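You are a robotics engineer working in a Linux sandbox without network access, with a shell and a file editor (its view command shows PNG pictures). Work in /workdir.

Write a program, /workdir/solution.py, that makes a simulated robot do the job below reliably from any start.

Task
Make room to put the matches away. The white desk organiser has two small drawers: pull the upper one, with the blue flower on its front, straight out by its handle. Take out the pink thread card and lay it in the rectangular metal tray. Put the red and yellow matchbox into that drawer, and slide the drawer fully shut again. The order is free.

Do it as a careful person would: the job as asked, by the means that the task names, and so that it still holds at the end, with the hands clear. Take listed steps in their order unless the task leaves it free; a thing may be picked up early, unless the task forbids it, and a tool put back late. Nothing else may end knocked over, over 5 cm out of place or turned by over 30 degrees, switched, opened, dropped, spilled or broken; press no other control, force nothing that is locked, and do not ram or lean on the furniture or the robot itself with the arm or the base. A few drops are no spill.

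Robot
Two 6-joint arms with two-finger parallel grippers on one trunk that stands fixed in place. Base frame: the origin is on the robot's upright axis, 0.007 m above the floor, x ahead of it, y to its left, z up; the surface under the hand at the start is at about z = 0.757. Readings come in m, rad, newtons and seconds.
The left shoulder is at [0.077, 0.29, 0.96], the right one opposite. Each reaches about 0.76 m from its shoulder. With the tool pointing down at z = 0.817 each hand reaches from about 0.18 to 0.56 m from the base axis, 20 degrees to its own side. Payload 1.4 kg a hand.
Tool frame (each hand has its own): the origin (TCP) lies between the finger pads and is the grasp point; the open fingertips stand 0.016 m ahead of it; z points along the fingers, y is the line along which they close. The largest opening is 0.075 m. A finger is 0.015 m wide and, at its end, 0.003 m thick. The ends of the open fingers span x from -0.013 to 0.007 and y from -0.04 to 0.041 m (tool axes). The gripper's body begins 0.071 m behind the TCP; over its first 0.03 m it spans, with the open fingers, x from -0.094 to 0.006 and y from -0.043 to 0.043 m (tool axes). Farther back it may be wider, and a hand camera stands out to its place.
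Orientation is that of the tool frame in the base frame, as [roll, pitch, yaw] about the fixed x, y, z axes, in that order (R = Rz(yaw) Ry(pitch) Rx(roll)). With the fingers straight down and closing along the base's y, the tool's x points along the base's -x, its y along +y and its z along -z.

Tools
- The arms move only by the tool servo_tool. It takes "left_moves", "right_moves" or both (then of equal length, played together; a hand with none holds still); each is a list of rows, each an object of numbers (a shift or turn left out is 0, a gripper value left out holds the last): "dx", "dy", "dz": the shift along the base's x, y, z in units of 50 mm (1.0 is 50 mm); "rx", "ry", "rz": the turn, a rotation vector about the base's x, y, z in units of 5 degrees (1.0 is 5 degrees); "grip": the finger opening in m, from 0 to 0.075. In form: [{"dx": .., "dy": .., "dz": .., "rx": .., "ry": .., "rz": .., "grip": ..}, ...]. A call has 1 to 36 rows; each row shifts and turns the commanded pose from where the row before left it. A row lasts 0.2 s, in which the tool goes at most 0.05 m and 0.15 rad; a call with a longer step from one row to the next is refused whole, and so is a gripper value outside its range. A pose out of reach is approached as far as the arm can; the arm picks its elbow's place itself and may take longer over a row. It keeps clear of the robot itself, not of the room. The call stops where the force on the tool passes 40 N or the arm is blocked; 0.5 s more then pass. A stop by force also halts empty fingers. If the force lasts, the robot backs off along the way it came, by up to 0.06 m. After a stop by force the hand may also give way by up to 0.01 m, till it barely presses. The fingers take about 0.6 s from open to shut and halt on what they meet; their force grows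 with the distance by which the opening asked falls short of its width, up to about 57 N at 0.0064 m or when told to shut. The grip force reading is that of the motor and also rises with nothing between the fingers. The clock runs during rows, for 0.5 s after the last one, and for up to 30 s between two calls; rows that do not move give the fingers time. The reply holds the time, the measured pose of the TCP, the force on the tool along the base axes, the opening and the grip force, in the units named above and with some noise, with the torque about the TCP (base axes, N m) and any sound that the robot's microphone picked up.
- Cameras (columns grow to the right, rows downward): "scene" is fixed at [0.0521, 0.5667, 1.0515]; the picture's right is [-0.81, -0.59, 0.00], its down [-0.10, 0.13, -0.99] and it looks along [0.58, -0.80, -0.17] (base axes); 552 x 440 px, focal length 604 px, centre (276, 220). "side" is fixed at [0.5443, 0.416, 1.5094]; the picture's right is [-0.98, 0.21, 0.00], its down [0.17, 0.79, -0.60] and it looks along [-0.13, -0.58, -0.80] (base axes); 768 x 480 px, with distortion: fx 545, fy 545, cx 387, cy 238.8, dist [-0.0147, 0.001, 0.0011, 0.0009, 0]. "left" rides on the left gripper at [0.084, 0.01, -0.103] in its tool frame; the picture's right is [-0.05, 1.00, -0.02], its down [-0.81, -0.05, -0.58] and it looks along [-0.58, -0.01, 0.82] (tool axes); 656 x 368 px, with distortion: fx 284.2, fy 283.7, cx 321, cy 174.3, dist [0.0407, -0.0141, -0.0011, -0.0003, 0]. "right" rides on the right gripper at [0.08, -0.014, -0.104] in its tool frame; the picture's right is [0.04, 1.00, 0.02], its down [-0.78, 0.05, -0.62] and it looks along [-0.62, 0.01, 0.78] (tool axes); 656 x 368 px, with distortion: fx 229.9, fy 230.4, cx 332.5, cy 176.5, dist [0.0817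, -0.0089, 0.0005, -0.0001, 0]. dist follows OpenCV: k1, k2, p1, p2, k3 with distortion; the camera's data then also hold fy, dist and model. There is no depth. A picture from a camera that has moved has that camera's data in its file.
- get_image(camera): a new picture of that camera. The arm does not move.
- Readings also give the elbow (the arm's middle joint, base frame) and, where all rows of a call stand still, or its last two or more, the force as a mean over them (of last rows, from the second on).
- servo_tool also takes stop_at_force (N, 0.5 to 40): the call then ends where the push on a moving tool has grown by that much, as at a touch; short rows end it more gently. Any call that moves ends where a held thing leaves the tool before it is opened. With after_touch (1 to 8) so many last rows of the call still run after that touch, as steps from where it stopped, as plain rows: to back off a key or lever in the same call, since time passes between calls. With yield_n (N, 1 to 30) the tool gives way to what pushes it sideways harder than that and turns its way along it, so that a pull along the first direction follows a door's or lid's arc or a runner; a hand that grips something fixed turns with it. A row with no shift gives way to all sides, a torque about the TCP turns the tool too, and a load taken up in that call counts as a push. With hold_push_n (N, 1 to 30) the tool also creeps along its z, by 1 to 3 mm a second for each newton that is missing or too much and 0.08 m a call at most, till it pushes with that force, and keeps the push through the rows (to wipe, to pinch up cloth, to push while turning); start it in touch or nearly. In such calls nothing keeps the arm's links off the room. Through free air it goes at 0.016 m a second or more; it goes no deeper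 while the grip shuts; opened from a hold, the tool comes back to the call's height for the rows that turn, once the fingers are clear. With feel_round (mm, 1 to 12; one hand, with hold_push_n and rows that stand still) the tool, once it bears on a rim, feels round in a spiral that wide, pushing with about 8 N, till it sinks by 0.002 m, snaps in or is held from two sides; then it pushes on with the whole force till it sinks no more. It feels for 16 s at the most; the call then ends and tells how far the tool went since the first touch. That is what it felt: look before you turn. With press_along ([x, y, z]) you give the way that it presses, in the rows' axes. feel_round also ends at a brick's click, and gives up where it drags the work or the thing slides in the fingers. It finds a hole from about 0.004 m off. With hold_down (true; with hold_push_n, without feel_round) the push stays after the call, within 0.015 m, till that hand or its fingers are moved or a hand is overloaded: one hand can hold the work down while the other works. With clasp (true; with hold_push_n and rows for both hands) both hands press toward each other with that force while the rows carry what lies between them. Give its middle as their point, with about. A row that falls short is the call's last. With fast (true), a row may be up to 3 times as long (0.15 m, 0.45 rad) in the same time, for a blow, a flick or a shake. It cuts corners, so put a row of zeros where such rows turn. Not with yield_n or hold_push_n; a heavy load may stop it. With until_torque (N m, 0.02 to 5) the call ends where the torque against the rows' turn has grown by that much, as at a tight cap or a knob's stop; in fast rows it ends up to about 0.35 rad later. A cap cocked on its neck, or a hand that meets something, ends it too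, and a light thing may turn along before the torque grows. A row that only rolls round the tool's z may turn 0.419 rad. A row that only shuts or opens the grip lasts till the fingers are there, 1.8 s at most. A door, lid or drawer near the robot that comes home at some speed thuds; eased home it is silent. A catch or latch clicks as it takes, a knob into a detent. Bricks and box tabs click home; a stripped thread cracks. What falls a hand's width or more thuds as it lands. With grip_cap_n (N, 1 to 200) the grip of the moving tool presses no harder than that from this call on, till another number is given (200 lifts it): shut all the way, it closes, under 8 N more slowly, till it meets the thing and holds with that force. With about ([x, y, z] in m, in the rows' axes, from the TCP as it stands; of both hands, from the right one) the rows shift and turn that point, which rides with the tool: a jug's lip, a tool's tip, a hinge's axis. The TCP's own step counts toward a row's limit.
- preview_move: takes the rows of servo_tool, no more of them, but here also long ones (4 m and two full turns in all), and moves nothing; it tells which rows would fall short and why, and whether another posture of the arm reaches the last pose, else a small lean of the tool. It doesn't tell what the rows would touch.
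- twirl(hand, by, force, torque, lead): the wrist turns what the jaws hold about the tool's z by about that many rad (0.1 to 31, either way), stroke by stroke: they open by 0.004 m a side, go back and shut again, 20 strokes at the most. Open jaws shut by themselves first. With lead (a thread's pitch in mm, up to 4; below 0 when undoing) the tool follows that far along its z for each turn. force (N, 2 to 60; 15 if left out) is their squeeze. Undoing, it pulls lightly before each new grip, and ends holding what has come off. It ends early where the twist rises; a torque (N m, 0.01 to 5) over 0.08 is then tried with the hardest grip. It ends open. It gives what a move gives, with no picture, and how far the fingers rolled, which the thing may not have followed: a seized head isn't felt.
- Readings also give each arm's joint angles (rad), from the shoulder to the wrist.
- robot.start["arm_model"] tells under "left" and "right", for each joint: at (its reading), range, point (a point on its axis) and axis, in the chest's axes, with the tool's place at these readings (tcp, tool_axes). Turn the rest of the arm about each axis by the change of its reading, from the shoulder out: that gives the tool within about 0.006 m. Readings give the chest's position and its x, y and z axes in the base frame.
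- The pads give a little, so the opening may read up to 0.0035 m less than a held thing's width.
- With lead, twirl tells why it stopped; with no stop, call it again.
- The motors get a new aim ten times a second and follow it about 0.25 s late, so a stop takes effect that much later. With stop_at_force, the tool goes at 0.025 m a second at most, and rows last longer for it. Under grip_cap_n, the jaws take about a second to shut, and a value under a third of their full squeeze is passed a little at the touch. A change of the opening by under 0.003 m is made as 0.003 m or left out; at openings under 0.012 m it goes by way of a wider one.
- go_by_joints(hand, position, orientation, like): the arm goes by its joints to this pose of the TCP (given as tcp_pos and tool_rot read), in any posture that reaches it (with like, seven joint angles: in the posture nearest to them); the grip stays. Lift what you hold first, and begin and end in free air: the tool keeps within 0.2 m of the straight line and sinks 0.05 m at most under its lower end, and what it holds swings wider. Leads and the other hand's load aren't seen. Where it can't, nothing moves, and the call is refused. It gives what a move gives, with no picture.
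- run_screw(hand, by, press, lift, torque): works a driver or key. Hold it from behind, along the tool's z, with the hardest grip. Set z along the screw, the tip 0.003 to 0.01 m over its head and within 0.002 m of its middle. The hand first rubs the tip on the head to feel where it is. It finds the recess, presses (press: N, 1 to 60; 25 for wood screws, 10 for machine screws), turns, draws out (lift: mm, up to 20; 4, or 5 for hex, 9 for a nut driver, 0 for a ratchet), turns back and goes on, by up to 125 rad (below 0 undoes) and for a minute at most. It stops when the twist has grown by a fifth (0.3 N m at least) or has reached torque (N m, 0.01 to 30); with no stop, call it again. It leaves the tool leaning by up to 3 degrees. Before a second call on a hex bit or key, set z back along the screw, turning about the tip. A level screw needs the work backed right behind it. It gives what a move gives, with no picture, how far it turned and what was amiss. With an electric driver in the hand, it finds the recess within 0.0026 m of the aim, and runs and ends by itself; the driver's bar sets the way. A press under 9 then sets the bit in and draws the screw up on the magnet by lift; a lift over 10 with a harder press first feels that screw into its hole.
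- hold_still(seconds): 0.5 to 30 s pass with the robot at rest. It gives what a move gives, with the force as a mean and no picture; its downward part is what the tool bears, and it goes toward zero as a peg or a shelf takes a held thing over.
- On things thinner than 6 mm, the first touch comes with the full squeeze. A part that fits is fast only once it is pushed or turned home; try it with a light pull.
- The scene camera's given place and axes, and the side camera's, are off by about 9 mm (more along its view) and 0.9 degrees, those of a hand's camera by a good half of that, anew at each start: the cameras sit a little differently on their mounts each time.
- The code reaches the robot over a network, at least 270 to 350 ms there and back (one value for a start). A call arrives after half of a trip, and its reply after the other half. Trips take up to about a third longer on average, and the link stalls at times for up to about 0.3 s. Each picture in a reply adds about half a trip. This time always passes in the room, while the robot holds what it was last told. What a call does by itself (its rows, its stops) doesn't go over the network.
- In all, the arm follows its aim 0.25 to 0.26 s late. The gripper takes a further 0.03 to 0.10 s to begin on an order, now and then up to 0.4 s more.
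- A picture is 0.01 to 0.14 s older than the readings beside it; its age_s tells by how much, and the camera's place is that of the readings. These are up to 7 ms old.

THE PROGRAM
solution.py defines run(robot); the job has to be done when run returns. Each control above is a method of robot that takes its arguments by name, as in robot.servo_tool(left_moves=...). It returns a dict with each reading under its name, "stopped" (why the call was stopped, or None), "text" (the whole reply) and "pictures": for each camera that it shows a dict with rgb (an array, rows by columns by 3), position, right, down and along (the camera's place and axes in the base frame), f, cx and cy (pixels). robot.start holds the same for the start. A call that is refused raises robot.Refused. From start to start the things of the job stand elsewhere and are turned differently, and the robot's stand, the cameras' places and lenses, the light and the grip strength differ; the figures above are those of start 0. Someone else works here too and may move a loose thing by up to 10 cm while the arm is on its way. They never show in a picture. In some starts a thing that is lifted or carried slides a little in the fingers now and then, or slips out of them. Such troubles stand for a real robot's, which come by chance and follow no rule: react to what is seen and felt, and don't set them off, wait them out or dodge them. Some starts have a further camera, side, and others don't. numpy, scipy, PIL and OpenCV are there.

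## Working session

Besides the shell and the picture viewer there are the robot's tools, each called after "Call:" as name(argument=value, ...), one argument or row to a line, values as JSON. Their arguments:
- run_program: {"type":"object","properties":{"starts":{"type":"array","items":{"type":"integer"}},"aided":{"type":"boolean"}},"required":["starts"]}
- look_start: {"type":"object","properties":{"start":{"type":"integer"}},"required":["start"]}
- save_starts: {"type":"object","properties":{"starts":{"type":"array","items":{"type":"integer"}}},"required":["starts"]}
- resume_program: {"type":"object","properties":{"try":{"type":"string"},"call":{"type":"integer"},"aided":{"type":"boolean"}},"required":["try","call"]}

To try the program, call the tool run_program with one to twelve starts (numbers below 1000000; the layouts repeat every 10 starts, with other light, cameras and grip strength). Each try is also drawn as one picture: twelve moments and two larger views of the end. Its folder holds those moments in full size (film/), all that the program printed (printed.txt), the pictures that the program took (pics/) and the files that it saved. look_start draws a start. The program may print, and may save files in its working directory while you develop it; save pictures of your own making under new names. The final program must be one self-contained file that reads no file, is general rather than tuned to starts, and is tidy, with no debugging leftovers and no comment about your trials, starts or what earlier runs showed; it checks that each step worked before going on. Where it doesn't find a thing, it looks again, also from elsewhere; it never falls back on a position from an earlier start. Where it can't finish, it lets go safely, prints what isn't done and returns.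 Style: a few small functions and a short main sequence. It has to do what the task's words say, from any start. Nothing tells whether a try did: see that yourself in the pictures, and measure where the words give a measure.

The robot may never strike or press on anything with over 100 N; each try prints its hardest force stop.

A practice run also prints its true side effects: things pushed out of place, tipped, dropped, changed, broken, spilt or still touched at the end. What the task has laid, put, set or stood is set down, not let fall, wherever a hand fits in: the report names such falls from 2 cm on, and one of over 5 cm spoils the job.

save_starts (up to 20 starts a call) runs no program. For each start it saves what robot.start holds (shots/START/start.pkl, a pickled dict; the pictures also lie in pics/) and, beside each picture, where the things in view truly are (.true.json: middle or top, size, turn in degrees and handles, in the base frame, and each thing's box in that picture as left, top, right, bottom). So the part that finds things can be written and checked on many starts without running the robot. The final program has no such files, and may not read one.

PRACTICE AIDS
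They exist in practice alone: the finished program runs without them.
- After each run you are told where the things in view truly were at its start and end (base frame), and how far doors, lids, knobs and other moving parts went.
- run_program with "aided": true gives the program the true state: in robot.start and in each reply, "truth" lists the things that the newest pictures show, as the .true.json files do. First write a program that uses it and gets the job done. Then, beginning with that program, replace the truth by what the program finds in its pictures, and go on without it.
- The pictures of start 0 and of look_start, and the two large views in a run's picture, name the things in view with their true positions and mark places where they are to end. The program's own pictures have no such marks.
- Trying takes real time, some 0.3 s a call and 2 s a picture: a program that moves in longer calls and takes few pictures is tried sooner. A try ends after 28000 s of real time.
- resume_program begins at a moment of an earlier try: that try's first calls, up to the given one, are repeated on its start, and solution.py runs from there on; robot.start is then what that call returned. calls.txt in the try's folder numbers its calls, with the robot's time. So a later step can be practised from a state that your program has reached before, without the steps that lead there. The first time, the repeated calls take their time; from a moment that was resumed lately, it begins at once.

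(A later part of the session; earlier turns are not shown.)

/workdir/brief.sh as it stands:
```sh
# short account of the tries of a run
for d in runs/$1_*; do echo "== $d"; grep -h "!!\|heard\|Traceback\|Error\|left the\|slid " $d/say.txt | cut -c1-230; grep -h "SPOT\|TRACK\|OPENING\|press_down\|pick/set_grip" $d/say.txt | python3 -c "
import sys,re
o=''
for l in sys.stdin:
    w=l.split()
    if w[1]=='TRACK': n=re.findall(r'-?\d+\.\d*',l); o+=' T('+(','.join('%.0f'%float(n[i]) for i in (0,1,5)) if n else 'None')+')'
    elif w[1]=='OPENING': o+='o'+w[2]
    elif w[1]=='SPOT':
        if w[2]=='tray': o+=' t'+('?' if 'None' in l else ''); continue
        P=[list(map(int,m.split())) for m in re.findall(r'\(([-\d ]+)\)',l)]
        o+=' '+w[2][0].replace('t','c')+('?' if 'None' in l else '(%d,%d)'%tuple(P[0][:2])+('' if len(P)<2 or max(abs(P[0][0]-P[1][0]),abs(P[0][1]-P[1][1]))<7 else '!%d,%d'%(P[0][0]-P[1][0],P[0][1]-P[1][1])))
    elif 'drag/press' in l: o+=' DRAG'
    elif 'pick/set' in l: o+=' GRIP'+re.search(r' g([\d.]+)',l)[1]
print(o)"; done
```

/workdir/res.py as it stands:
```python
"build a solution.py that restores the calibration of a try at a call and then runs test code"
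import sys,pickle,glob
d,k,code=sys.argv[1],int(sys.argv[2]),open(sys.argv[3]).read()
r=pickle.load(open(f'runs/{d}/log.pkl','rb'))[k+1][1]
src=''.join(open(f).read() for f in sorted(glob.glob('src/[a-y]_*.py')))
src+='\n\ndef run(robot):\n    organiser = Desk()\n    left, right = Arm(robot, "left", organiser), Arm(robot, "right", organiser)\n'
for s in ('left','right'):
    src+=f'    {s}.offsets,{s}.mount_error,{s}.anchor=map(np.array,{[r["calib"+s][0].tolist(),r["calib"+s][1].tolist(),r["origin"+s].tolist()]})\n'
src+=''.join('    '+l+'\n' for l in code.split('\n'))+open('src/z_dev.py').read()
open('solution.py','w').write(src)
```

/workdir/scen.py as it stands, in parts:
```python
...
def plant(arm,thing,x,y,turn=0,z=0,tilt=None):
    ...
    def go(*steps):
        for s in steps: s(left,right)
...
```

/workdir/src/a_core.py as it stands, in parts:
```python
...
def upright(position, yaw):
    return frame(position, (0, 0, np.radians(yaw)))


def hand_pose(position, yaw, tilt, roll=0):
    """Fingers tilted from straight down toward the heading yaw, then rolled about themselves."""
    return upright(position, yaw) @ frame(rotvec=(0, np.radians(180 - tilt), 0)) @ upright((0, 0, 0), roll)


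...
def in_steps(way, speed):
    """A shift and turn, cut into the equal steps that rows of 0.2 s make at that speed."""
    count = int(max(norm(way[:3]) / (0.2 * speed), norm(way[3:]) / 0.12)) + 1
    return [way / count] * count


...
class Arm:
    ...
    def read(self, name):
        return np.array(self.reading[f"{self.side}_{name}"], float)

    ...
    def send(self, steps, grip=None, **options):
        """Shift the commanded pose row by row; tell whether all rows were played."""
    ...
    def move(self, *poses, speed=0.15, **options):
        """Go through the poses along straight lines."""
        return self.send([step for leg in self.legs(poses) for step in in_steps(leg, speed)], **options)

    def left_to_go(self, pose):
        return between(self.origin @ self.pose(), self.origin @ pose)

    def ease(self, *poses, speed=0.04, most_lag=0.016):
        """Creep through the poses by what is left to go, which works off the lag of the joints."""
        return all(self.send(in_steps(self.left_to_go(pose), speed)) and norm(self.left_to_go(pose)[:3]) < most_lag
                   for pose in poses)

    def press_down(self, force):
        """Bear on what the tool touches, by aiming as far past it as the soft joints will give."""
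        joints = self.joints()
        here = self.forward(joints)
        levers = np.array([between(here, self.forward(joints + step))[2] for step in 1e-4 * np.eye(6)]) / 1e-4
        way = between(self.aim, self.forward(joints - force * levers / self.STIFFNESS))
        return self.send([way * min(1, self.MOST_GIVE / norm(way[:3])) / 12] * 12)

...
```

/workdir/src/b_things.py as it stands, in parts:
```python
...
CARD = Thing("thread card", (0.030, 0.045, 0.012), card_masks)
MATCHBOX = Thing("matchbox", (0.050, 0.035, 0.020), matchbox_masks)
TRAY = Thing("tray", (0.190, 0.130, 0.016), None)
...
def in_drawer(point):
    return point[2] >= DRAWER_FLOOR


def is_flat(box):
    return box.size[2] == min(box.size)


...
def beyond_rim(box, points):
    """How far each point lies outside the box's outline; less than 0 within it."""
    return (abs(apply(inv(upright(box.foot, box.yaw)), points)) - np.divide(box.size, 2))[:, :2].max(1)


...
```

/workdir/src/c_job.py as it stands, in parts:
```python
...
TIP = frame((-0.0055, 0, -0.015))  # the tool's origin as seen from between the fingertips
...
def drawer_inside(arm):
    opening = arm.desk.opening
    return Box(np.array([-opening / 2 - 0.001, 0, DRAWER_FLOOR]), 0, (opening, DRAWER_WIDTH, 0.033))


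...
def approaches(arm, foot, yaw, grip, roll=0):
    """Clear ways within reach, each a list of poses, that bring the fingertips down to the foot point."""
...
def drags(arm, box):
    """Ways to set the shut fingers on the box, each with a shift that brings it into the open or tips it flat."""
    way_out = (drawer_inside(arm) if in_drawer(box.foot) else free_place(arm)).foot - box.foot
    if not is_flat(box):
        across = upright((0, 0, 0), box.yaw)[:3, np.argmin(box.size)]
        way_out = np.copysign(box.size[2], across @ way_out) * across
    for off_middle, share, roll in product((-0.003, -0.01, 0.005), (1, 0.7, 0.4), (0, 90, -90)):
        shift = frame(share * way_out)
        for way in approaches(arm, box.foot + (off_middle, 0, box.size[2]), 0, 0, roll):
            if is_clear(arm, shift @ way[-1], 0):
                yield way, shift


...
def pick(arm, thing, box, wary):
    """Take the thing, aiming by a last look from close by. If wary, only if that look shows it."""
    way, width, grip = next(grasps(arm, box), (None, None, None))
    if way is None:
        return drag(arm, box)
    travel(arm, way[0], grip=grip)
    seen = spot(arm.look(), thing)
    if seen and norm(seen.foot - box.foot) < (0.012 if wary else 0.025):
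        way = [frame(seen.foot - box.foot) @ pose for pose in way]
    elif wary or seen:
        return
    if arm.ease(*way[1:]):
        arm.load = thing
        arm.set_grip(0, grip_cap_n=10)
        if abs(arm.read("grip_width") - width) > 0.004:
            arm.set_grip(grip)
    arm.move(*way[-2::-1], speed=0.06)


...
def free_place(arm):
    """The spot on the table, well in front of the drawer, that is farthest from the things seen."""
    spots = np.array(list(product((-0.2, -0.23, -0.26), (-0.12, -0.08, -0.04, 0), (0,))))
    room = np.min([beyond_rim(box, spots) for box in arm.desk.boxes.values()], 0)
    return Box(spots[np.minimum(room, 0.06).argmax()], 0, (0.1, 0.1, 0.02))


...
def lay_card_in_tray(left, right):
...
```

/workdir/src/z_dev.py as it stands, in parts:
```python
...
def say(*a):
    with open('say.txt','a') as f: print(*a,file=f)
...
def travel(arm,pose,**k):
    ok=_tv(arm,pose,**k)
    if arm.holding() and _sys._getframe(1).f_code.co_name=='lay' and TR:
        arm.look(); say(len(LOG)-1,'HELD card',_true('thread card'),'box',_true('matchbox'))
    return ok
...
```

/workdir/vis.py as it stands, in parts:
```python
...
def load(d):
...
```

Call:
run_program(
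  starts=[35,37,38,41],
  aided=true,
)

```text
start 35: the program ran to its end; ended at 565 s after 333 calls; force stops 0; side effects: thread card was dropped, not set down; matchbox was dropped, not set down; picture: runs/022_start35/film.png
truly, at the start (base frame, m): upper organiser drawer middle [0.644, 0.192, 0.814], slid to 0.0 (shut 0.0, open 0.085); candle tray top [0.302, -0.053, 0.759], turned -173.0 degrees; matchbox middle [0.313, 0.181, 0.765], turned -176.0 degrees; cooling tray middle [0.302, -0.053, 0.763], turned -173.0 degrees; foil mould middle [0.379, 0.336, 0.758], turned -53.0 degrees; foil mould middle [0.297, 0.321, 0.758], turned 5.0 degrees; foil mould middle [0.406, 0.383, 0.758], turned -69.0 degrees; foil mould middle [0.467, 0.371, 0.758], turned 111.0 degrees; foil mould middle [0.4, 0.465, 0.758], turned -80.0 degrees; foil mould middle [0.45, 0.457, 0.758], turned 53.0 degrees; foil mould middle [0.481, 0.415, 0.758], turned 17.0 degrees; wax-filled foil mould middle [0.348, 0.503, 0.758], turned 91.0 degrees; foil mould middle [0.386, 0.519, 0.758], turned 126.0 degrees; foil mould middle [0.44, 0.497, 0.758], turned -89.0 degrees; tabbed wick middle [0.53, 0.343, 0.756], turned 152.0 degrees; tabbed wick middle [0.532, 0.381, 0.765], turned -6.0 degrees
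truly, at the end (base frame, m): upper organiser drawer middle [0.643, 0.188, 0.814], slid to 0.0 (shut 0.0, open 0.085); pink thread card middle [0.3, -0.052, 0.765], turned -55.0 degrees; candle tray top [0.304, -0.055, 0.759], turned -172.0 degrees; matchbox middle [0.634, 0.189, 0.817], turned 175.0 degrees; foil mould middle [0.297, 0.321, 0.758], turned 5.0 degrees; sponge middle [0.303, -0.359, 0.771]; foil mould middle [0.379, 0.336, 0.758], turned -53.0 degrees; wax-filled foil mould middle [0.348, 0.503, 0.758], turned 91.0 degrees; plastic wax scraper middle [0.384, -0.443, 0.762], turned 78.0 degrees; foil mould middle [0.406, 0.383, 0.758], turned -69.0 degrees; foil mould middle [0.4, 0.465, 0.758], turned -80.0 degrees; steel spoon middle [0.266, 0.551, 0.76], turned -92.0 degrees; foil mould middle [0.386, 0.519, 0.758], turned 126.0 degrees; foil mould middle [0.45, 0.457, 0.758], turned 53.0 degrees; crushed foil mould middle [0.418, -0.549, 0.762], turned -67.0 degrees; foil mould middle [0.467, 0.371, 0.758], turned 111.0 degrees
truly, parts that move: upper organiser drawer slides from 0 (shut) to 85 (open) mm: 0 at the start, 0 to 83.9 on the way, 0 at the end; lower organiser drawer slides from 0 (shut) to 85 (open) mm: 0 at the start, 0 to 0 on the way, 0 at the end
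done

start 37: the program ran to its end; ended at 357 s after 190 calls; force stops 0; side effects: thread card was dropped, not set down; pink thread card was let fall 9 cm into its place; picture: runs/022_start37/film.png
truly, at the start (base frame, m): upper organiser drawer middle [0.661, 0.172, 0.832], slid to 0.0 (shut 0.0, open 0.085); pink thread card middle [0.654, 0.165, 0.831], turned -77.0 degrees; candle tray top [0.356, -0.064, 0.778], turned -96.0 degrees; matchbox middle [0.38, 0.19, 0.784], turned -19.0 degrees; upper organiser drawer top [0.667, 0.173, 0.823], turned -89.0 degrees; cooling tray middle [0.356, -0.064, 0.782], turned -96.0 degrees; foil mould middle [0.313, 0.325, 0.777], turned 26.0 degrees; foil mould middle [0.392, 0.329, 0.777], turned -101.0 degrees; foil mould middle [0.466, 0.305, 0.777], turned -149.0 degrees; foil mould middle [0.414, 0.395, 0.777], turned -66.0 degrees; foil mould middle [0.464, 0.347, 0.777], turned 138.0 degrees; wax-filled foil mould middle [0.348, 0.465, 0.777], turned 93.0 degrees; foil mould middle [0.484, 0.384, 0.777], turned 20.0 degrees; foil mould middle [0.452, 0.425, 0.777], turned 56.0 degrees; tabbed wick middle [0.537, 0.314, 0.775], turned 155.0 degrees; foil mould middle [0.385, 0.484, 0.777], turned 129.0 degrees
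truly, at the end (base frame, m): upper organiser drawer middle [0.573, 0.171, 0.832], slid to 0.0849 (shut 0.0, open 0.085); pink thread card middle [0.448, 0.186, 0.789], turned -23.0 degrees; candle tray top [0.356, -0.064, 0.778], turned -96.0 degrees; matchbox middle [0.38, 0.19, 0.784], turned -19.0 degrees; upper organiser drawer top [0.579, 0.171, 0.823], turned -90.0 degrees; foil mould middle [0.392, 0.329, 0.777], turned -101.0 degrees; foil mould middle [0.466, 0.305, 0.777], turned -149.0 degrees; sponge middle [0.344, -0.397, 0.79]; foil mould middle [0.313, 0.325, 0.777], turned 26.0 degrees; cooling tray middle [0.356, -0.064, 0.782], turned -96.0 degrees; foil mould middle [0.464, 0.347, 0.777], turned 138.0 degrees; tabbed wick middle [0.537, 0.314, 0.775], turned 155.0 degrees; tabbed wick middle [0.551, 0.313, 0.776], turned -8.0 degrees; flower snow globe middle [0.649, 0.167, 0.923], turned -90.0 degrees; tabbed wick middle [0.544, 0.323, 0.775], turned 41.0 degrees; plastic wax scraper middle [0.43, -0.478, 0.781], turned 81.0 degrees
truly, parts that move: upper organiser drawer slides from 0 (shut) to 85 (open) mm: 0 at the start, 0 to 85 on the way, 84.9 at the end; lower organiser drawer slides from 0 (shut) to 85 (open) mm: 0 at the start, 0 to 0 on the way, 0 at the end
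        ~^^^^^^^^^^^^
  File "solution.py", line 890, in lay_card_in_tray
    bring(left, CARD, locate_tray)
    ~~~~~^^^^^^^^^^^^^^^^^^^^^^^^^
  File "solution.py", line 857, in bring
    raise Failure(f"the {thing.name} keeps slipping away")
<run_path>.Failure: the thread card keeps slipping away

start 38: the program ran to its end; ended at 586 s after 323 calls; force stops 0; side effects: matchbox was dropped, not set down; picture: runs/022_start38/film.png
truly, at the start (base frame, m): upper organiser drawer middle [0.6, 0.236, 0.828], slid to 0.0 (shut 0.0, open 0.085); pink thread card middle [0.593, 0.229, 0.827], turned -74.0 degrees; candle tray top [0.323, -0.058, 0.773], turned -150.0 degrees; matchbox middle [0.363, 0.219, 0.779], turned -65.0 degrees; foil mould middle [0.356, 0.332, 0.772], turned -85.0 degrees; cooling tray middle [0.323, -0.058, 0.777], turned -150.0 degrees; foil mould middle [0.329, 0.384, 0.772], turned -136.0 degrees; foil mould middle [0.398, 0.386, 0.772], turned 169.0 degrees; foil mould middle [0.253, 0.382, 0.772], turned 24.0 degrees; foil mould middle [0.31, 0.455, 0.772], turned -60.0 degrees; tabbed wick middle [0.468, 0.385, 0.771], turned 159.0 degrees; foil mould middle [0.41, 0.451, 0.772], turned 24.0 degrees; tabbed wick middle [0.481, 0.384, 0.772], turned -3.0 degrees; tabbed wick middle [0.474, 0.394, 0.771], turned 46.0 degrees; tabbed wick middle [0.465, 0.423, 0.779], turned 1.0 degrees; foil mould middle [0.375, 0.489, 0.772], turned 60.0 degrees
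truly, at the end (base frame, m): upper organiser drawer middle [0.601, 0.23, 0.828], slid to 0.0 (shut 0.0, open 0.085); pink thread card middle [0.326, -0.068, 0.779], turned -53.0 degrees; candle tray top [0.324, -0.063, 0.773], turned -150.0 degrees; matchbox middle [0.588, 0.23, 0.831], turned 1.0 degrees; foil mould middle [0.253, 0.382, 0.772], turned 24.0 degrees; foil mould middle [0.329, 0.384, 0.772], turned -136.0 degrees; foil mould middle [0.31, 0.455, 0.772], turned -60.0 degrees; sponge middle [0.328, -0.339, 0.786]; foil mould middle [0.356, 0.332, 0.772], turned -85.0 degrees; wax-filled foil mould middle [0.268, 0.522, 0.772], turned 98.0 degrees; foil mould middle [0.398, 0.386, 0.772], turned 169.0 degrees; foil mould middle [0.375, 0.489, 0.772], turned 60.0 degrees; foil mould middle [0.303, 0.543, 0.772], turned 133.0 degrees; plastic wax scraper middle [0.419, -0.413, 0.776], turned 85.0 degrees; foil mould middle [0.41, 0.451, 0.772], turned 24.0 degrees; foil mould middle [0.36, 0.527, 0.772], turned -82.0 degrees
truly, parts that move: upper organiser drawer slides from 0 (shut) to 85 (open) mm: 0 at the start, 0 to 82.5 on the way, 0 at the end; lower organiser drawer slides from 0 (shut) to 85 (open) mm: 0 at the start, 0 to 0 on the way, 0 at the end
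done

start 41: the program ran to its end; ended at 596 s after 348 calls; force stops 0; side effects: matchbox was dropped, not set down; picture: runs/022_start41/film.png
truly, at the start (base frame, m): upper organiser drawer middle [0.626, 0.163, 0.817], slid to 0.0 (shut 0.0, open 0.085); pink thread card middle [0.619, 0.156, 0.816], turned -78.0 degrees; candle tray top [0.463, -0.059, 0.763], turned 1.0 degrees; matchbox middle [0.453, 0.16, 0.769], turned -131.0 degrees; foil mould middle [0.387, 0.298, 0.762], turned -64.0 degrees; foil mould middle [0.362, 0.36, 0.762], turned -124.0 degrees; foil mould middle [0.438, 0.338, 0.762], turned 137.0 degrees; foil mould middle [0.459, 0.374, 0.762], turned 18.0 degrees; foil mould middle [0.269, 0.313, 0.762], turned 95.0 degrees; foil mould middle [0.428, 0.415, 0.762], turned 54.0 degrees; foil mould middle [0.384, 0.43, 0.762], turned -70.0 degrees; tabbed wick middle [0.51, 0.302, 0.76], turned 153.0 degrees; tabbed wick middle [0.512, 0.341, 0.768], turned -5.0 degrees; tabbed wick middle [0.517, 0.311, 0.76], turned 40.0 degrees; tabbed wick middle [0.517, 0.357, 0.759], turned 94.0 degrees; tabbed wick middle [0.505, 0.372, 0.76], turned 24.0 degrees
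truly, at the end (base frame, m): upper organiser drawer middle [0.625, 0.16, 0.817], slid to 0.0 (shut 0.0, open 0.085); pink thread card middle [0.451, -0.06, 0.769], turned 48.0 degrees; candle tray top [0.463, -0.059, 0.763], turned 1.0 degrees; matchbox middle [0.623, 0.159, 0.82], turned 179.0 degrees; sponge middle [0.296, -0.403, 0.775]; foil mould middle [0.269, 0.313, 0.762], turned 95.0 degrees; wax-filled foil mould middle [0.325, 0.459, 0.762], turned 92.0 degrees; foil mould middle [0.362, 0.36, 0.762], turned -124.0 degrees; steel spoon middle [0.242, 0.505, 0.764], turned -91.0 degrees; foil mould middle [0.384, 0.43, 0.762], turned -70.0 degrees; foil mould middle [0.363, 0.476, 0.762], turned 127.0 degrees; plastic wax scraper middle [0.379, -0.486, 0.766], turned 79.0 degrees; foil mould middle [0.387, 0.298, 0.762], turned -64.0 degrees; foil mould middle [0.428, 0.415, 0.762], turned 54.0 degrees; foil mould middle [0.417, 0.455, 0.762], turned -88.0 degrees; foil mould middle [0.379, 0.523, 0.762], turned 144.0 degrees
truly, parts that move: upper organiser drawer slides from 0 (shut) to 85 (open) mm: 0 at the start, 0 to 84.9 on the way, 0 at the end; lower organiser drawer slides from 0 (shut) to 85 (open) mm: 0 at the start, 0 to 0 on the way, 0 at the end
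done
```

```bash
cd /workdir && sh brief.sh 022 | grep -v "heard: thud"
```

```text
== runs/022_start35
 t t t m(-282,-33) m(-285,-34) T(-1,0,-0)o-1.0 T(-1,-2,-0)o84.5 T(0,0,-0)o85.5 c(-44,-7) c(-43,-7) GRIP44.5oDROP t T(0,0,-0)o84.5 c? c(-168,9)!-26,1 c(-167,11)!-25,3 c(-168,12)!-26,4 GRIP44.6 t c(-269,-271)!2,-10 c(-269,-270)!2,-9 c(-266,-273)!5,-12 GRIP44.3oDROP t c? c? c? T(-0,0,-0)o84.5 c? c? c(-339,-114) c(-338,-114) c(-336,-113) GRIP29.5 t c(-272,-274)!3,-8 m(-282,-34) m(-278,-36) GRIP49.7oDROP T(-0,-0,0)o83.5 T(0,0,-0)o84.5 m(-226,-33) m(-224,-32) m(-222,-33) GRIP49.7 T(-0,-0,-0)o84.5 T(-0,0,0)o85.0 m(-44,0) T(0,-0,0)o85.0 m(-44,0) m(-40,0) GRIP49.7oDROP T(-0,-0,0)o83.5 T(0,0,-0)o84.5 T(-0,-0,0)o84.5 m? m(-128,-29) m(-131,-25) m(-127,-26) GRIP49.7 T(0,0,0)o84.5 T(-0,-0,0)o85.0 m(-48,-1) T(0,-0,-0)o85.0 m(-48,-1) m(-47,0) GRIP49.7oDROP T(-0,0,0)o83.5 T(0,-0,-0)o84.5 T(-0,0,0)o84.5 m? m(-172,-29) m(-171,-27) DRAG m(-191,-30) m(-189,-33) GRIP49.7 T(0,0,0)o84.0 T(-0,-0,0)o85.0 m(-45,1) T(0,-0,0)o84.5 T(0,-2,-1)o-1.5
== runs/022_start37
Traceback (most recent call last):
== runs/022_start38
 t t t m(-191,-3) m(-191,-2) T(-1,0,-0)o-1.0 T(-3,-1,-1)o84.0 T(-0,0,0)oNone c(-42,-6) c(-42,-7) GRIP44.5oDROP t T(0,0,-0)oNone c? c? c? T(0,0,0)oNone c? c(-84,8) c(-84,9) DRAG c? c(-199,-118) c(-198,-118) c(-194,-117) GRIP29.6 t c(-236,-298)!1,-12 c(-236,-297)!1,-11 c(-230,-301)!7,-15 GRIP29.8oDROP t c(-77,-465)!128,-334 c? c(-206,-135) c(-207,-137) c(-140,-118)!65,13 c(-142,-118)!63,13 c(-141,-116)!64,15 c(-139,-116)!66,15 GRIP29.3 t c(-236,-297)!2,-11 m(-189,-4) m(-190,-7) GRIP34.8oDROP T(-0,-1,0)o83.0 T(-0,1,-0)oNone m(-215,-48) m(-217,-48) m(-213,-47) GRIP34.7 T(0,0,0)oNone T(-0,-0,-0)oNone m(-46,1) T(-0,-0,0)oNone m(-45,0) m(-44,1) GRIP34.7oDROP T(-0,-0,0)o83.0 T(0,0,-0)oNone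 T(0,-0,-0)oNone m? m(-182,-43) m(-178,-41) GRIP34.7 T(-0,0,0)oNone T(0,0,-0)oNone m(-44,-1) T(-0,-0,0)oNone m(-44,-1) m(-41,0) GRIP34.7oDROP T(-0,-0,0)o83.0 T(0,1,-0)oNone T(0,0,-0)oNone m? m(-237,-24) m(-238,-23) m(-233,-23) GRIP49.7 T(-0,0,0)oNone T(0,-2,0)oNone m(-47,0) T(-0,-0,0)o83.5 T(3,-1,-2)o-0.5
== runs/022_start41
 t t t m(-122,-6) m(-123,-5) m(-123,-5) m(-122,-3) GRIP34.8 m(-200,-83) T(-1,0,-0)o-1.0 T(-2,-1,-0)o85.5 T(-0,1,-0)o86.0 c(-44,-7) c(-43,-7) GRIP44.7oDROP t T(-0,0,0)o85.5 c? c(-115,-25) c(-114,-22) DRAG c? c? c? T(0,-0,-0)o86.0 c? c? c(-257,1) c(-256,-1) GRIP30.1 t c(-107,-228) c(-107,-227) c(-103,-230)!10,-7 GRIP29.3oDROP t c? c(-198,-134) c(-197,-134) c? c(-197,-134) c? GRIP44.4 t c(-115,-228) m(-195,-80) m(-195,-79) GRIP34.8oDROP T(0,-0,0)o84.5 T(-0,0,-0)o86.0 m(-201,-70) m(-200,-69) GRIP34.8 T(-0,0,0)o86.0 T(-0,0,-0)o86.0 m(-44,-1) T(0,0,0)o86.0 m(-44,-1) m(-41,0) GRIP34.8oDROP T(-0,-1,0)o85.0 T(0,1,-0)o85.5 T(0,-0,-0)o85.5 m? m(-182,-30) m(-183,-29) GRIP34.8 T(0,-0,0)o85.5 T(-0,0,0)o86.0 m(-43,0) T(0,-0,-0)o86.0 m(-44,0) m(-42,0) GRIP34.8oDROP T(-0,-1,0)o84.5 T(0,1,-0)o85.5 T(0,0,-0)o86.0 m? m(-191,47) m(-192,49) m(-193,48) GRIP49.7 T(0,0,0)o86.0 T(-0,-0,-0)o86.0 m(-39,-1) T(0,-0,0)o85.0 T(0,-1,-1)o-1.0
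```

```bash
cd /workdir && python3 - <<'EOF'
import glob,re,numpy as np,collections
S=collections.defaultdict(list)
for f in glob.glob('runs/022_*/say.txt'):
    prev=None;n=0;last=-9
    for l in open(f):
        w=l.split()
        if len(w)>2 and w[1]=='LEFT':
            n=n+1 if (w[2]==prev and int(w[0])==last+1) else 0; prev=w[2]; last=int(w[0])
            S[w[2],n].append(list(map(int,re.search(r'\((.*)\)',l)[1].split())))
for k in sorted(S):
    a=np.array(S[k]); print(k,len(a),'mean',a.mean(0).round(1),'min',a.min(0),'max',a.max(0),'norm max %.1f'%np.linalg.norm(a,axis=1).max())
p='src/c_job.py'; s=open(p).read()
s=s.replace('''    way_out = (drawer_inside(arm) if in_drawer(box.foot) else free_place(arm)).foot - box.foot
    if not is_flat(box):
        across = upright((0, 0, 0), box.yaw)[:3, np.argmin(box.size)]
        way_out = np.copysign(box.size[2], across @ way_out) * across
''','''    start = box.foot + (0, 0, box.size[2])
    way_out = (drawer_inside(arm) if in_drawer(box.foot) else free_place(arm)).foot - box.foot
    if not is_flat(box):
        across = upright((0, 0, 0), box.yaw)[:3, np.argmin(box.size)]
        way_out = np.copysign(0.054, across @ way_out) * across
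        start -= way_out / 3
''').replace("approaches(arm, box.foot + (off_middle, 0, box.size[2]), 0, 0, roll)","approaches(arm, start + (off_middle, 0, 0), 0, 0, roll)")
open(p,'w').write(s)
EOF
grep -n "DROP" -B2 -A3 runs/022_start37/say.txt | cut -c1-120; grep -c . runs/022_start37/calls.txt; grep -n " 13[0-9]\.\| 12[0-9]\.\| 14[0-5]\." runs/022_start37/calls.txt
```

```text
('drag', 0) 13 mean [-0.9  0.6 -3.5] min [-3 -2 -7] max [1 2 3] norm max 7.3
('drag', 1) 13 mean [-0.2  1.  -1.2] min [-4  0 -5] max [2 3 1] norm max 7.1
('drag', 2) 13 mean [-1.   0.5 -0.8] min [-2 -1 -3] max [0 2 0] norm max 3.7
('lay', 0) 16 mean [-1.9  0.4 -2.4] min [-6 -1 -9] max [1 3 4] norm max 11.2
('lay', 1) 16 mean [-0.8  0.2 -0.4] min [-3 -1 -6] max [1 3 1] norm max 7.3
('lay', 2) 16 mean [-0.7  0.6 -2. ] min [-3 -1 -5] max [1 3 0] norm max 6.2
('pick', 0) 32 mean [-1.1 -0.1 -1.2] min [-6 -4 -6] max [3 4 5] norm max 8.2
('pick', 1) 32 mean [-0.8  0.4 -0.7] min [-6 -2 -7] max [1 3 1] norm max 9.4
('pick', 2) 32 mean [-0.6  0.6 -0.8] min [-3 -1 -9] max [1 5 1] norm max 10.3
('pull', 0) 8 mean [-4.4  0.8 -0.4] min [-10  -2  -1] max [1 3 0] norm max 10.2
('pull', 1) 8 mean [-0.4  1.4 -0.2] min [-3  0 -1] max [1 4 1] norm max 4.5
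('pull', 2) 4 mean [-0.2  2.5  0.8] min [-2  1  0] max [1 4 1] norm max 4.2
('push', 0) 3 mean [1.3 1.  0.3] min [ 1  0 -1] max [2 2 2] norm max 3.0
('push', 1) 3 mean [ 4.7  1.3 -2. ] min [ 3  0 -3] max [ 6  3 -1] norm max 7.3
('push', 2) 3 mean [ 0.   0.3 -2.7] min [-1 -1 -4] max [ 1  2 -1] norm max 4.5
('push', 3) 3 mean [ 1.3 -0.3 -2.3] min [ 1 -1 -4] max [ 2  1 -1] norm max 4.2
('slide_drawer', 0) 7 mean [ 0.1 -0.4  1. ] min [-1 -2 -3] max [1 1 3] norm max 3.2
('slide_drawer', 1) 7 mean [-1.4 -1.3 -3.7] min [-3 -2 -5] max [ 0 -1 -2] norm max 6.2
76-63 L drop t121 tip (-149 12 105) lag (2 0 -2) F (-8 2 -2) g44.6 11.7  
77-64 L drop/set_grip t124 tip (-149 11 105) lag (2 1 -3) F (0 -0 -1) g65.5 0.1   heard: thud
78:0 OPENING DROP
79-65 L find/look_at t126 tip (-296 -189 130) lag (1 -3 -1) F (-5 8 -2) g65.5 0.1  
80-66 SPOT tray (-252 -242 4) 84 h16 q0.00 true (-252 -235 8) 84 tilt 0
81-67 L bring/set_grip t129 tip (-295 -189 131) lag (0 -3 -2) F (-0 -0 -0) g74.5 0.1  
190
63:63 121.2 s servo_tool
64:64 123.5 s servo_tool
65:65 126.3 s servo_tool
66:66 126.6 s get_image
67:67 128.8 s servo_tool
68:68 132.1 s servo_tool
69:69 132.4 s get_image
70:70 135.4 s servo_tool
71:71 135.8 s get_image
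72:72 137.8 s servo_tool
73:73 138.2 s get_image
74:74 138.8 s preview_move
75:75 140.8 s servo_tool
76:76 143.7 s servo_tool
77:77 145.1 s servo_tool
```

```bash
cd /workdir && python3 - <<'EOF'
p='src/c_job.py'; s=open(p).read()
s=s.replace('''    if arm.ease(*way[1:]):
        arm.load = thing
''','''    if arm.ease(*way[1:]) and arm.read("wrist_force")[2] < 22:
        arm.load = thing
''')
open(p,'w').write(s)
EOF
cat > m9.py <<'EOF'
organiser.opening=0.085
lay_card_in_tray(left,right)
print('done')
EOF
python3 res.py 022_start37 64 m9.py
```

```text
(no output)
```

Call:
resume_program(
  try="022_start37",
  call=64,
  aided=true,
)

```text
start 37: the program ran to its end; ended at 364 s after 128 calls; force stops 0; side effects: thread card was dropped, not set down; pink thread card was let fall 9 cm into its place; picture: runs/023_start37/film.png
truly, at the start (base frame, m): upper organiser drawer middle [0.661, 0.172, 0.832], slid to 0.0 (shut 0.0, open 0.085); pink thread card middle [0.654, 0.165, 0.831], turned -77.0 degrees; candle tray top [0.356, -0.064, 0.778], turned -96.0 degrees; matchbox middle [0.38, 0.19, 0.784], turned -19.0 degrees; upper organiser drawer top [0.667, 0.173, 0.823], turned -89.0 degrees; cooling tray middle [0.356, -0.064, 0.782], turned -96.0 degrees; foil mould middle [0.313, 0.325, 0.777], turned 26.0 degrees; foil mould middle [0.392, 0.329, 0.777], turned -101.0 degrees; foil mould middle [0.466, 0.305, 0.777], turned -149.0 degrees; foil mould middle [0.414, 0.395, 0.777], turned -66.0 degrees; foil mould middle [0.464, 0.347, 0.777], turned 138.0 degrees; wax-filled foil mould middle [0.348, 0.465, 0.777], turned 93.0 degrees; foil mould middle [0.484, 0.384, 0.777], turned 20.0 degrees; foil mould middle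 [0.452, 0.425, 0.777], turned 56.0 degrees; tabbed wick middle [0.537, 0.314, 0.775], turned 155.0 degrees; foil mould middle [0.385, 0.484, 0.777], turned 129.0 degrees
truly, at the end (base frame, m): upper organiser drawer middle [0.573, 0.171, 0.832], slid to 0.0849 (shut 0.0, open 0.085); pink thread card middle [0.448, 0.186, 0.789], turned -23.0 degrees; candle tray top [0.356, -0.064, 0.778], turned -96.0 degrees; matchbox middle [0.38, 0.19, 0.784], turned -19.0 degrees; upper organiser drawer top [0.579, 0.171, 0.823], turned -90.0 degrees; foil mould middle [0.466, 0.305, 0.777], turned -149.0 degrees; foil mould middle [0.392, 0.329, 0.777], turned -101.0 degrees; foil mould middle [0.313, 0.325, 0.777], turned 26.0 degrees; sponge middle [0.344, -0.397, 0.79]; foil mould middle [0.464, 0.347, 0.777], turned 138.0 degrees; tabbed wick middle [0.537, 0.314, 0.775], turned 155.0 degrees; cooling tray middle [0.356, -0.064, 0.782], turned -96.0 degrees; tabbed wick middle [0.551, 0.313, 0.776], turned -8.0 degrees; flower snow globe middle [0.649, 0.167, 0.923], turned -90.0 degrees; tabbed wick middle [0.544, 0.323, 0.775], turned 41.0 degrees; foil mould middle [0.414, 0.395, 0.777], turned -66.0 degrees
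truly, parts that move: upper organiser drawer slides from 0 (shut) to 85 (open) mm: 0 at the start, 0 to 85 on the way, 84.9 at the end; lower organiser drawer slides from 0 (shut) to 85 (open) mm: 0 at the start, 0 to 0 on the way, 0 at the end
~~~~~~~~~^^^^^^^^^^^^
  File "solution.py", line 892, in lay_card_in_tray
    bring(left, CARD, locate_tray)
    ~~~~~^^^^^^^^^^^^^^^^^^^^^^^^^
  File "solution.py", line 859, in bring
    raise Failure(f"the {thing.name} keeps slipping away")
<run_path>.Failure: the thread card keeps slipping away
```

```bash
cd /workdir && sh brief.sh 023 | grep -v "heard: thud"; grep "drag\|SPOT thr" runs/023*/say.txt | grep -v LEFT | cut -c1-120 | head -30
```

```text
== runs/023_start37
Traceback (most recent call last):
7 SPOT thread card None q2.20 true (-160 15 15) 67 tilt 90
9 SPOT thread card (-161 11 0) 156 h30 q1.31 true (-160 15 15) 67 tilt 90
11 SPOT thread card (-167 15 0) 64 h45 q1.10 true (-160 15 15) 67 tilt 90
13 L pick/drag t144 tip (-161 35 89) lag (0 -4 2) F (-2 2 -0) g47.5 0.1  
14 L drag/ease t146 tip (-157 30 80) lag (-3 -2 -2) F (2 0 2) g20.5 0.0  
15 L drag/ease t147 tip (-163 32 58) lag (-0 -3 -1) F (-5 2 1) g0.0 0.1  
16 L drag/ease t148 tip (-158 30 49) lag (-3 -2 -3) F (0 0 2) g0.0 0.1  
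17 L drag/press_down t152 tip (-166 34 40) lag (-3 -2 -1) F (0 -1 2) g0.0 0.1  
18 L pick/drag t155 tip (-187 -16 38) lag (-2 -4 1) F (-2 2 0) g0.0 0.0  
19 L pick/drag t156 tip (-185 -18 37) lag (-1 -3 2) F (-3 3 0) g0.0 0.0  
20 L pick/drag t160 tip (-220 -15 129) lag (-4 -2 3) F (6 -0 0) g0.0 0.0  
23 SPOT thread card (-168 15 0) 64 h45 q1.34 true (-160 15 15) 67 tilt 90
25 L pick/drag t167 tip (-161 35 90) lag (0 -4 2) F (-5 0 -0) g42.1 0.1  
26 L drag/ease t168 tip (-159 29 79) lag (-2 -2 -2) F (-0 2 2) g21.2 0.1  
27 L drag/ease t170 tip (-161 31 59) lag (-2 -2 -2) F (-3 2 0) g0.4 0.0  
28 L drag/ease t171 tip (-160 31 48) lag (-2 -1 -2) F (-0 -0 2) g0.4 0.0  
29 L drag/press_down t174 tip (-169 34 38) lag (-2 -1 -0) F (-2 0 1) g0.4 0.1  
30 L pick/drag t178 tip (-187 -16 37) lag (-1 -3 -0) F (-3 4 -0) g0.4 0.0  
31 L pick/drag t179 tip (-185 -17 37) lag (-1 -3 0) F (-3 3 0) g0.4 0.1  
32 L pick/drag t182 tip (-220 -17 128) lag (-4 -0 4) F (4 -1 -1) g0.4 0.0  
35 SPOT thread card (-168 15 0) 64 h45 q1.17 true (-160 15 15) 67 tilt 90
37 L pick/drag t190 tip (-162 34 90) lag (1 -3 2) F (-3 0 1) g43.9 0.0  
38 L drag/ease t191 tip (-158 30 79) lag (-2 -2 -2) F (2 0 2) g23.8 0.2  
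39 L drag/ease t193 tip (-160 31 60) lag (-3 -2 -2) F (0 0 1) g0.0 11.4  
40 L drag/ease t194 tip (-161 31 47) lag (-2 -2 -2) F (1 -1 3) g0.0 11.3  
41 L drag/press_down t197 tip (-169 33 38) lag (-3 0 -2) F (-2 -1 2) g0.0 11.3  
42 L pick/drag t201 tip (-189 -15 34) lag (0 -3 1) F (-3 3 1) g0.0 11.3  
43 L pick/drag t202 tip (-184 -18 34) lag (-0 -3 1) F (-3 3 2) g0.0 10.9  
44 L pick/drag t205 tip (-223 -16 129) lag (-2 -2 3) F (5 -3 -0) g0.0 11.9  
47 SPOT thread card (-168 15 0) 64 h45 q1.25 true (-160 15 15) 67 tilt 90
```

```bash
cd /workdir && sed -i 's/    start = box.foot + (0, 0, box.size\[2\])/    start = box.foot + (0, 0, min(box.size[2], np.median(box.size)))/' src/c_job.py && python3 res.py 022_start37 64 m9.py
```

```text
(no output)
```

Call:
resume_program(
  try="022_start37",
  call=64,
  aided=true,
)

```text
start 37: the program ran to its end; ended at 218 s after 56 calls; force stops 0; side effects: none; picture: runs/024_start37/film.png
truly, at the start (base frame, m): upper organiser drawer middle [0.661, 0.172, 0.832], slid to 0.0 (shut 0.0, open 0.085); pink thread card middle [0.654, 0.165, 0.831], turned -77.0 degrees; candle tray top [0.356, -0.064, 0.778], turned -96.0 degrees; matchbox middle [0.38, 0.19, 0.784], turned -19.0 degrees; upper organiser drawer top [0.667, 0.173, 0.823], turned -89.0 degrees; cooling tray middle [0.356, -0.064, 0.782], turned -96.0 degrees; foil mould middle [0.313, 0.325, 0.777], turned 26.0 degrees; foil mould middle [0.392, 0.329, 0.777], turned -101.0 degrees; foil mould middle [0.466, 0.305, 0.777], turned -149.0 degrees; foil mould middle [0.414, 0.395, 0.777], turned -66.0 degrees; foil mould middle [0.464, 0.347, 0.777], turned 138.0 degrees; wax-filled foil mould middle [0.348, 0.465, 0.777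], turned 93.0 degrees; foil mould middle [0.484, 0.384, 0.777], turned 20.0 degrees; foil mould middle [0.452, 0.425, 0.777], turned 56.0 degrees; tabbed wick middle [0.537, 0.314, 0.775], turned 155.0 degrees; foil mould middle [0.385, 0.484, 0.777], turned 129.0 degrees
truly, at the end (base frame, m): upper organiser drawer middle [0.578, 0.171, 0.832], slid to 0.0803 (shut 0.0, open 0.085); pink thread card middle [0.357, -0.069, 0.784], turned 37.0 degrees; candle tray top [0.356, -0.064, 0.778], turned -96.0 degrees; matchbox middle [0.38, 0.19, 0.784], turned -19.0 degrees; upper organiser drawer top [0.584, 0.171, 0.823], turned -90.0 degrees; cooling tray middle [0.356, -0.064, 0.782], turned -96.0 degrees; sponge middle [0.344, -0.397, 0.79]; plastic wax scraper middle [0.43, -0.478, 0.781], turned 81.0 degrees; crushed foil mould middle [0.469, -0.581, 0.78], turned -64.0 degrees; pink lip balm pot middle [0.644, -0.036, 0.796], turned -90.0 degrees; small ink pad middle [0.643, -0.006, 0.787], turned -90.0 degrees; paper clip box middle [0.643, 0.034, 0.788], turned -90.0 degrees; wax pellet tub middle [0.555, -0.455, 0.811], turned -89.0 degrees; foil mould middle [0.313, 0.325, 0.777], turned 26.0 degrees; flower snow globe middle [0.649, 0.167, 0.923], turned -90.0 degrees; foil mould middle [0.392, 0.329, 0.777], turned -101.0 degrees
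truly, parts that move: upper organiser drawer slides from 0 (shut) to 85 (open) mm: 0 at the start, 0 to 84.9 on the way, 80.3 at the end; lower organiser drawer slides from 0 (shut) to 85 (open) mm: 0 at the start, 0 to 0 on the way, 0 at the end
done
```

```bash
cd /workdir && sh brief.sh 024 | grep -v "heard: thud"
```

```text
== runs/024_start37
 t t T(0,-0,-0)o86.0 c? c(-161,11) c(-167,15)!-7,0 DRAG c(-158,-17) DRAG c(-148,-38) c(-145,-36) GRIP44.6 t c(-248,-248)!3,-8
```

```bash
cd /workdir && python3 - <<'EOF'
import pickle
L=pickle.load(open('runs/024_start37/log.pkl','rb'))
for k,(tag,r) in enumerate(L):
    for t in r.get('truth',[]):
        if t['name']=='upper organiser drawer' and 'now' in t: print(k,tag,t['now'],end='; ')
EOF
echo; awk '$1>=22 && $1<=46' runs/024*/say.txt | grep -v LEFT | cut -c1-120
```

```text
0 start 0.0849; 1 find/look_at 0.0849; 2 find/look_at 0.0849; 3 find/look_at 0.0849; 4 find/look_at 0.0849; 5 bring/set_grip 0.0849; 6 find/look_at 0.0849; 7 find/look_at 0.0849; 8 find/look_at 0.0849; 9 find/look_at 0.0849; 10 find/look_at 0.0849; 11 find/look_at 0.0849; 12 approaches/can_go 0.0849; 13 pick/drag 0.0849; 14 drag/ease 0.0849; 15 drag/ease 0.0849; 16 drag/ease 0.0849; 17 drag/press_down 0.0849; 18 pick/drag 0.0849; 19 pick/drag 0.0849; 20 pick/drag 0.0849; 21 bring/set_grip 0.0849; 22 find/look_at 0.0849; 23 find/look_at 0.0849; 24 approaches/can_go 0.0849; 25 pick/drag 0.0849; 26 drag/ease 0.0849; 27 drag/ease 0.0849; 28 drag/ease 0.0849; 29 drag/press_down 0.0849; 30 pick/drag 0.0849; 31 pick/drag 0.0849; 32 pick/drag 0.0849; 33 bring/set_grip 0.0849; 34 find/look_at 0.0849; 35 find/look_at 0.0849; 36 approaches/can_go 0.0849; 37 bring/pick 0.0849; 38 bring/pick 0.0849; 39 pick/ease 0.0849; 40 pick/ease 0.0846; 41 pick/ease 0.0803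; 42 pick/set_grip 0.0803; 43 bring/pick 0.0803; 44 find/look_at 0.0803; 45 find/look_at 0.0803; 46 approaches/can_go 0.0803; 47 bring/lay 0.0803; 48 bring/lay 0.0803; 49 lay/ease 0.0803; 50 lay/ease 0.0803; 51 lay/ease 0.0803; 52 lay/set_grip 0.0803; 53 bring/lay 0.0803; 54 bring/set_grip 0.0803; 55 find/look_at 0.0803; 56 find/look_at 0.0803; 
22 L find/look_at t163 tip (-221 33 122) lag (1 -4 3) F (-5 1 -1) g74.9 0.1  
23 SPOT thread card (-158 -17 0) 26 h30 q1.12 true (-157 -14 15) 114 tilt 90
25 L pick/drag t166 tip (-165 2 77) lag (-1 -2 -0) F (2 0 2) g51.1 0.1  
26 L drag/ease t167 tip (-166 -0 61) lag (-1 -3 -1) F (-3 1 2) g27.0 0.0  
27 L drag/ease t169 tip (-167 -1 45) lag (-1 -2 -2) F (-3 1 2) g0.0 0.0  
28 L drag/ease t170 tip (-167 -1 32) lag (-1 -1 -2) F (0 1 3) g0.0 0.1  
29 L drag/press_down t173 tip (-175 1 24) lag (-3 0 -2) F (0 0 0) g0.0 0.1  
30 L pick/drag t177 tip (-146 -47 22) lag (-0 -2 -0) F (-3 3 0) g0.0 0.1  
31 L pick/drag t178 tip (-144 -49 23) lag (-0 -2 -1) F (-4 2 1) g0.0 0.0  
32 L pick/drag t181 tip (-179 -49 112) lag (-4 0 5) F (5 -2 -1) g0.0 0.0  
33 L bring/set_grip t183 tip (-181 -47 111) lag (-2 -2 6) F (0 1 -1) g74.9 0.0  
34 L find/look_at t185 tip (-210 2 124) lag (1 -0 1) F (-5 1 -2) g74.9 0.1  
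35 SPOT thread card (-148 -38 0) 116 h12 q0.69 true (-147 -35 6) 113 tilt 0
37 L bring/pick t189 tip (-148 -39 47) lag (1 -0 0) F (-6 0 1) g72.0 0.1  
38 SPOT thread card (-145 -36 0) 112 h12 q0.58 true (-147 -35 6) 113 tilt 0
39 L pick/ease t191 tip (-141 -39 33) lag (-3 1 -3) F (-1 -0 2) g69.1 0.2  
40 L pick/ease t193 tip (-146 -37 13) lag (-1 -0 -2) F (2 -0 2) g68.8 0.1  
41 L pick/ease t194 tip (-142 -39 8) lag (-4 1 -8) F (-1 -0 4) g68.8 0.1  
42 L pick/set_grip t197 tip (-145 -38 2) lag (-1 -0 -1) F (-3 -0 2) g44.6 14.1  
43 L bring/pick t199 tip (-150 -36 36) lag (5 -2 11) F (4 -2 -4) g44.6 13.9  
44 L find/look_at t202 tip (-287 -199 129) lag (0 -1 0) F (-2 3 -1) g44.6 13.2  
45 SPOT tray (-252 -242 4) 84 h16 q0.00 true (-252 -235 8) 84 tilt 0
```

```bash
cd /workdir && grep "SPOT match" runs/022_*/say.txt | grep -v "tilt 0\|None" | cut -c1-130; cat > s3.py <<'EOF'
if layout in (0,3):
    _cg=left.can_go; left.can_go=lambda *p: p[-1][1,3]>-0.22 and _cg(*p)
if layout==9:
    t=desk.boxes[TRAY]; P=np.linspace((-.3,-.05,0),t.foot,200); p=P[beyond_rim(t,P)>0.027][-1]
    plant(left,MATCHBOX,p[0]*1000,p[1]*1000)
else: go(clear_the_way)
go(open_drawer)
if layout in (5,8):
    y=0.025*(layout==8)
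    at=lambda x,z,y=-0.007: hand_pose((x,y,z),0,36,90)@TIP
    travel(left,at(-.05,.11),grip=0); left.ease(at(-.05,.08),at(-.052,.066)); left.press_down(3)
    for _ in range(2): left.send(in_steps(left.left_to_go(at(.004,.066,y))*[1,1,0,0,0,0],.02))
    left.move(at(-.004,.074,y),at(-.03,.1),at(-.08,.15),speed=.05)
if layout==6:
    desk.boxes[CARD]=drawer_inside(left); plant(left,CARD,-180,-90); go(shut_drawer); plant(left,CARD,-45,-10); go(open_drawer)
go(lay_card_in_tray)
if layout in (6,9): go(put_matchbox_in_drawer,shut_drawer)
if layout==0: go(lay_card_in_tray)
EOF
python3 scen.py s3.py
```

```text
runs/022_start35/say.txt:279 SPOT matchbox (-172 -29 0) 16 h35 q1.62 true (-170 -26 18) 49 tilt 90
runs/022_start35/say.txt:281 SPOT matchbox (-171 -27 0) 16 h35 q1.44 true (-170 -26 18) 49 tilt 90
```

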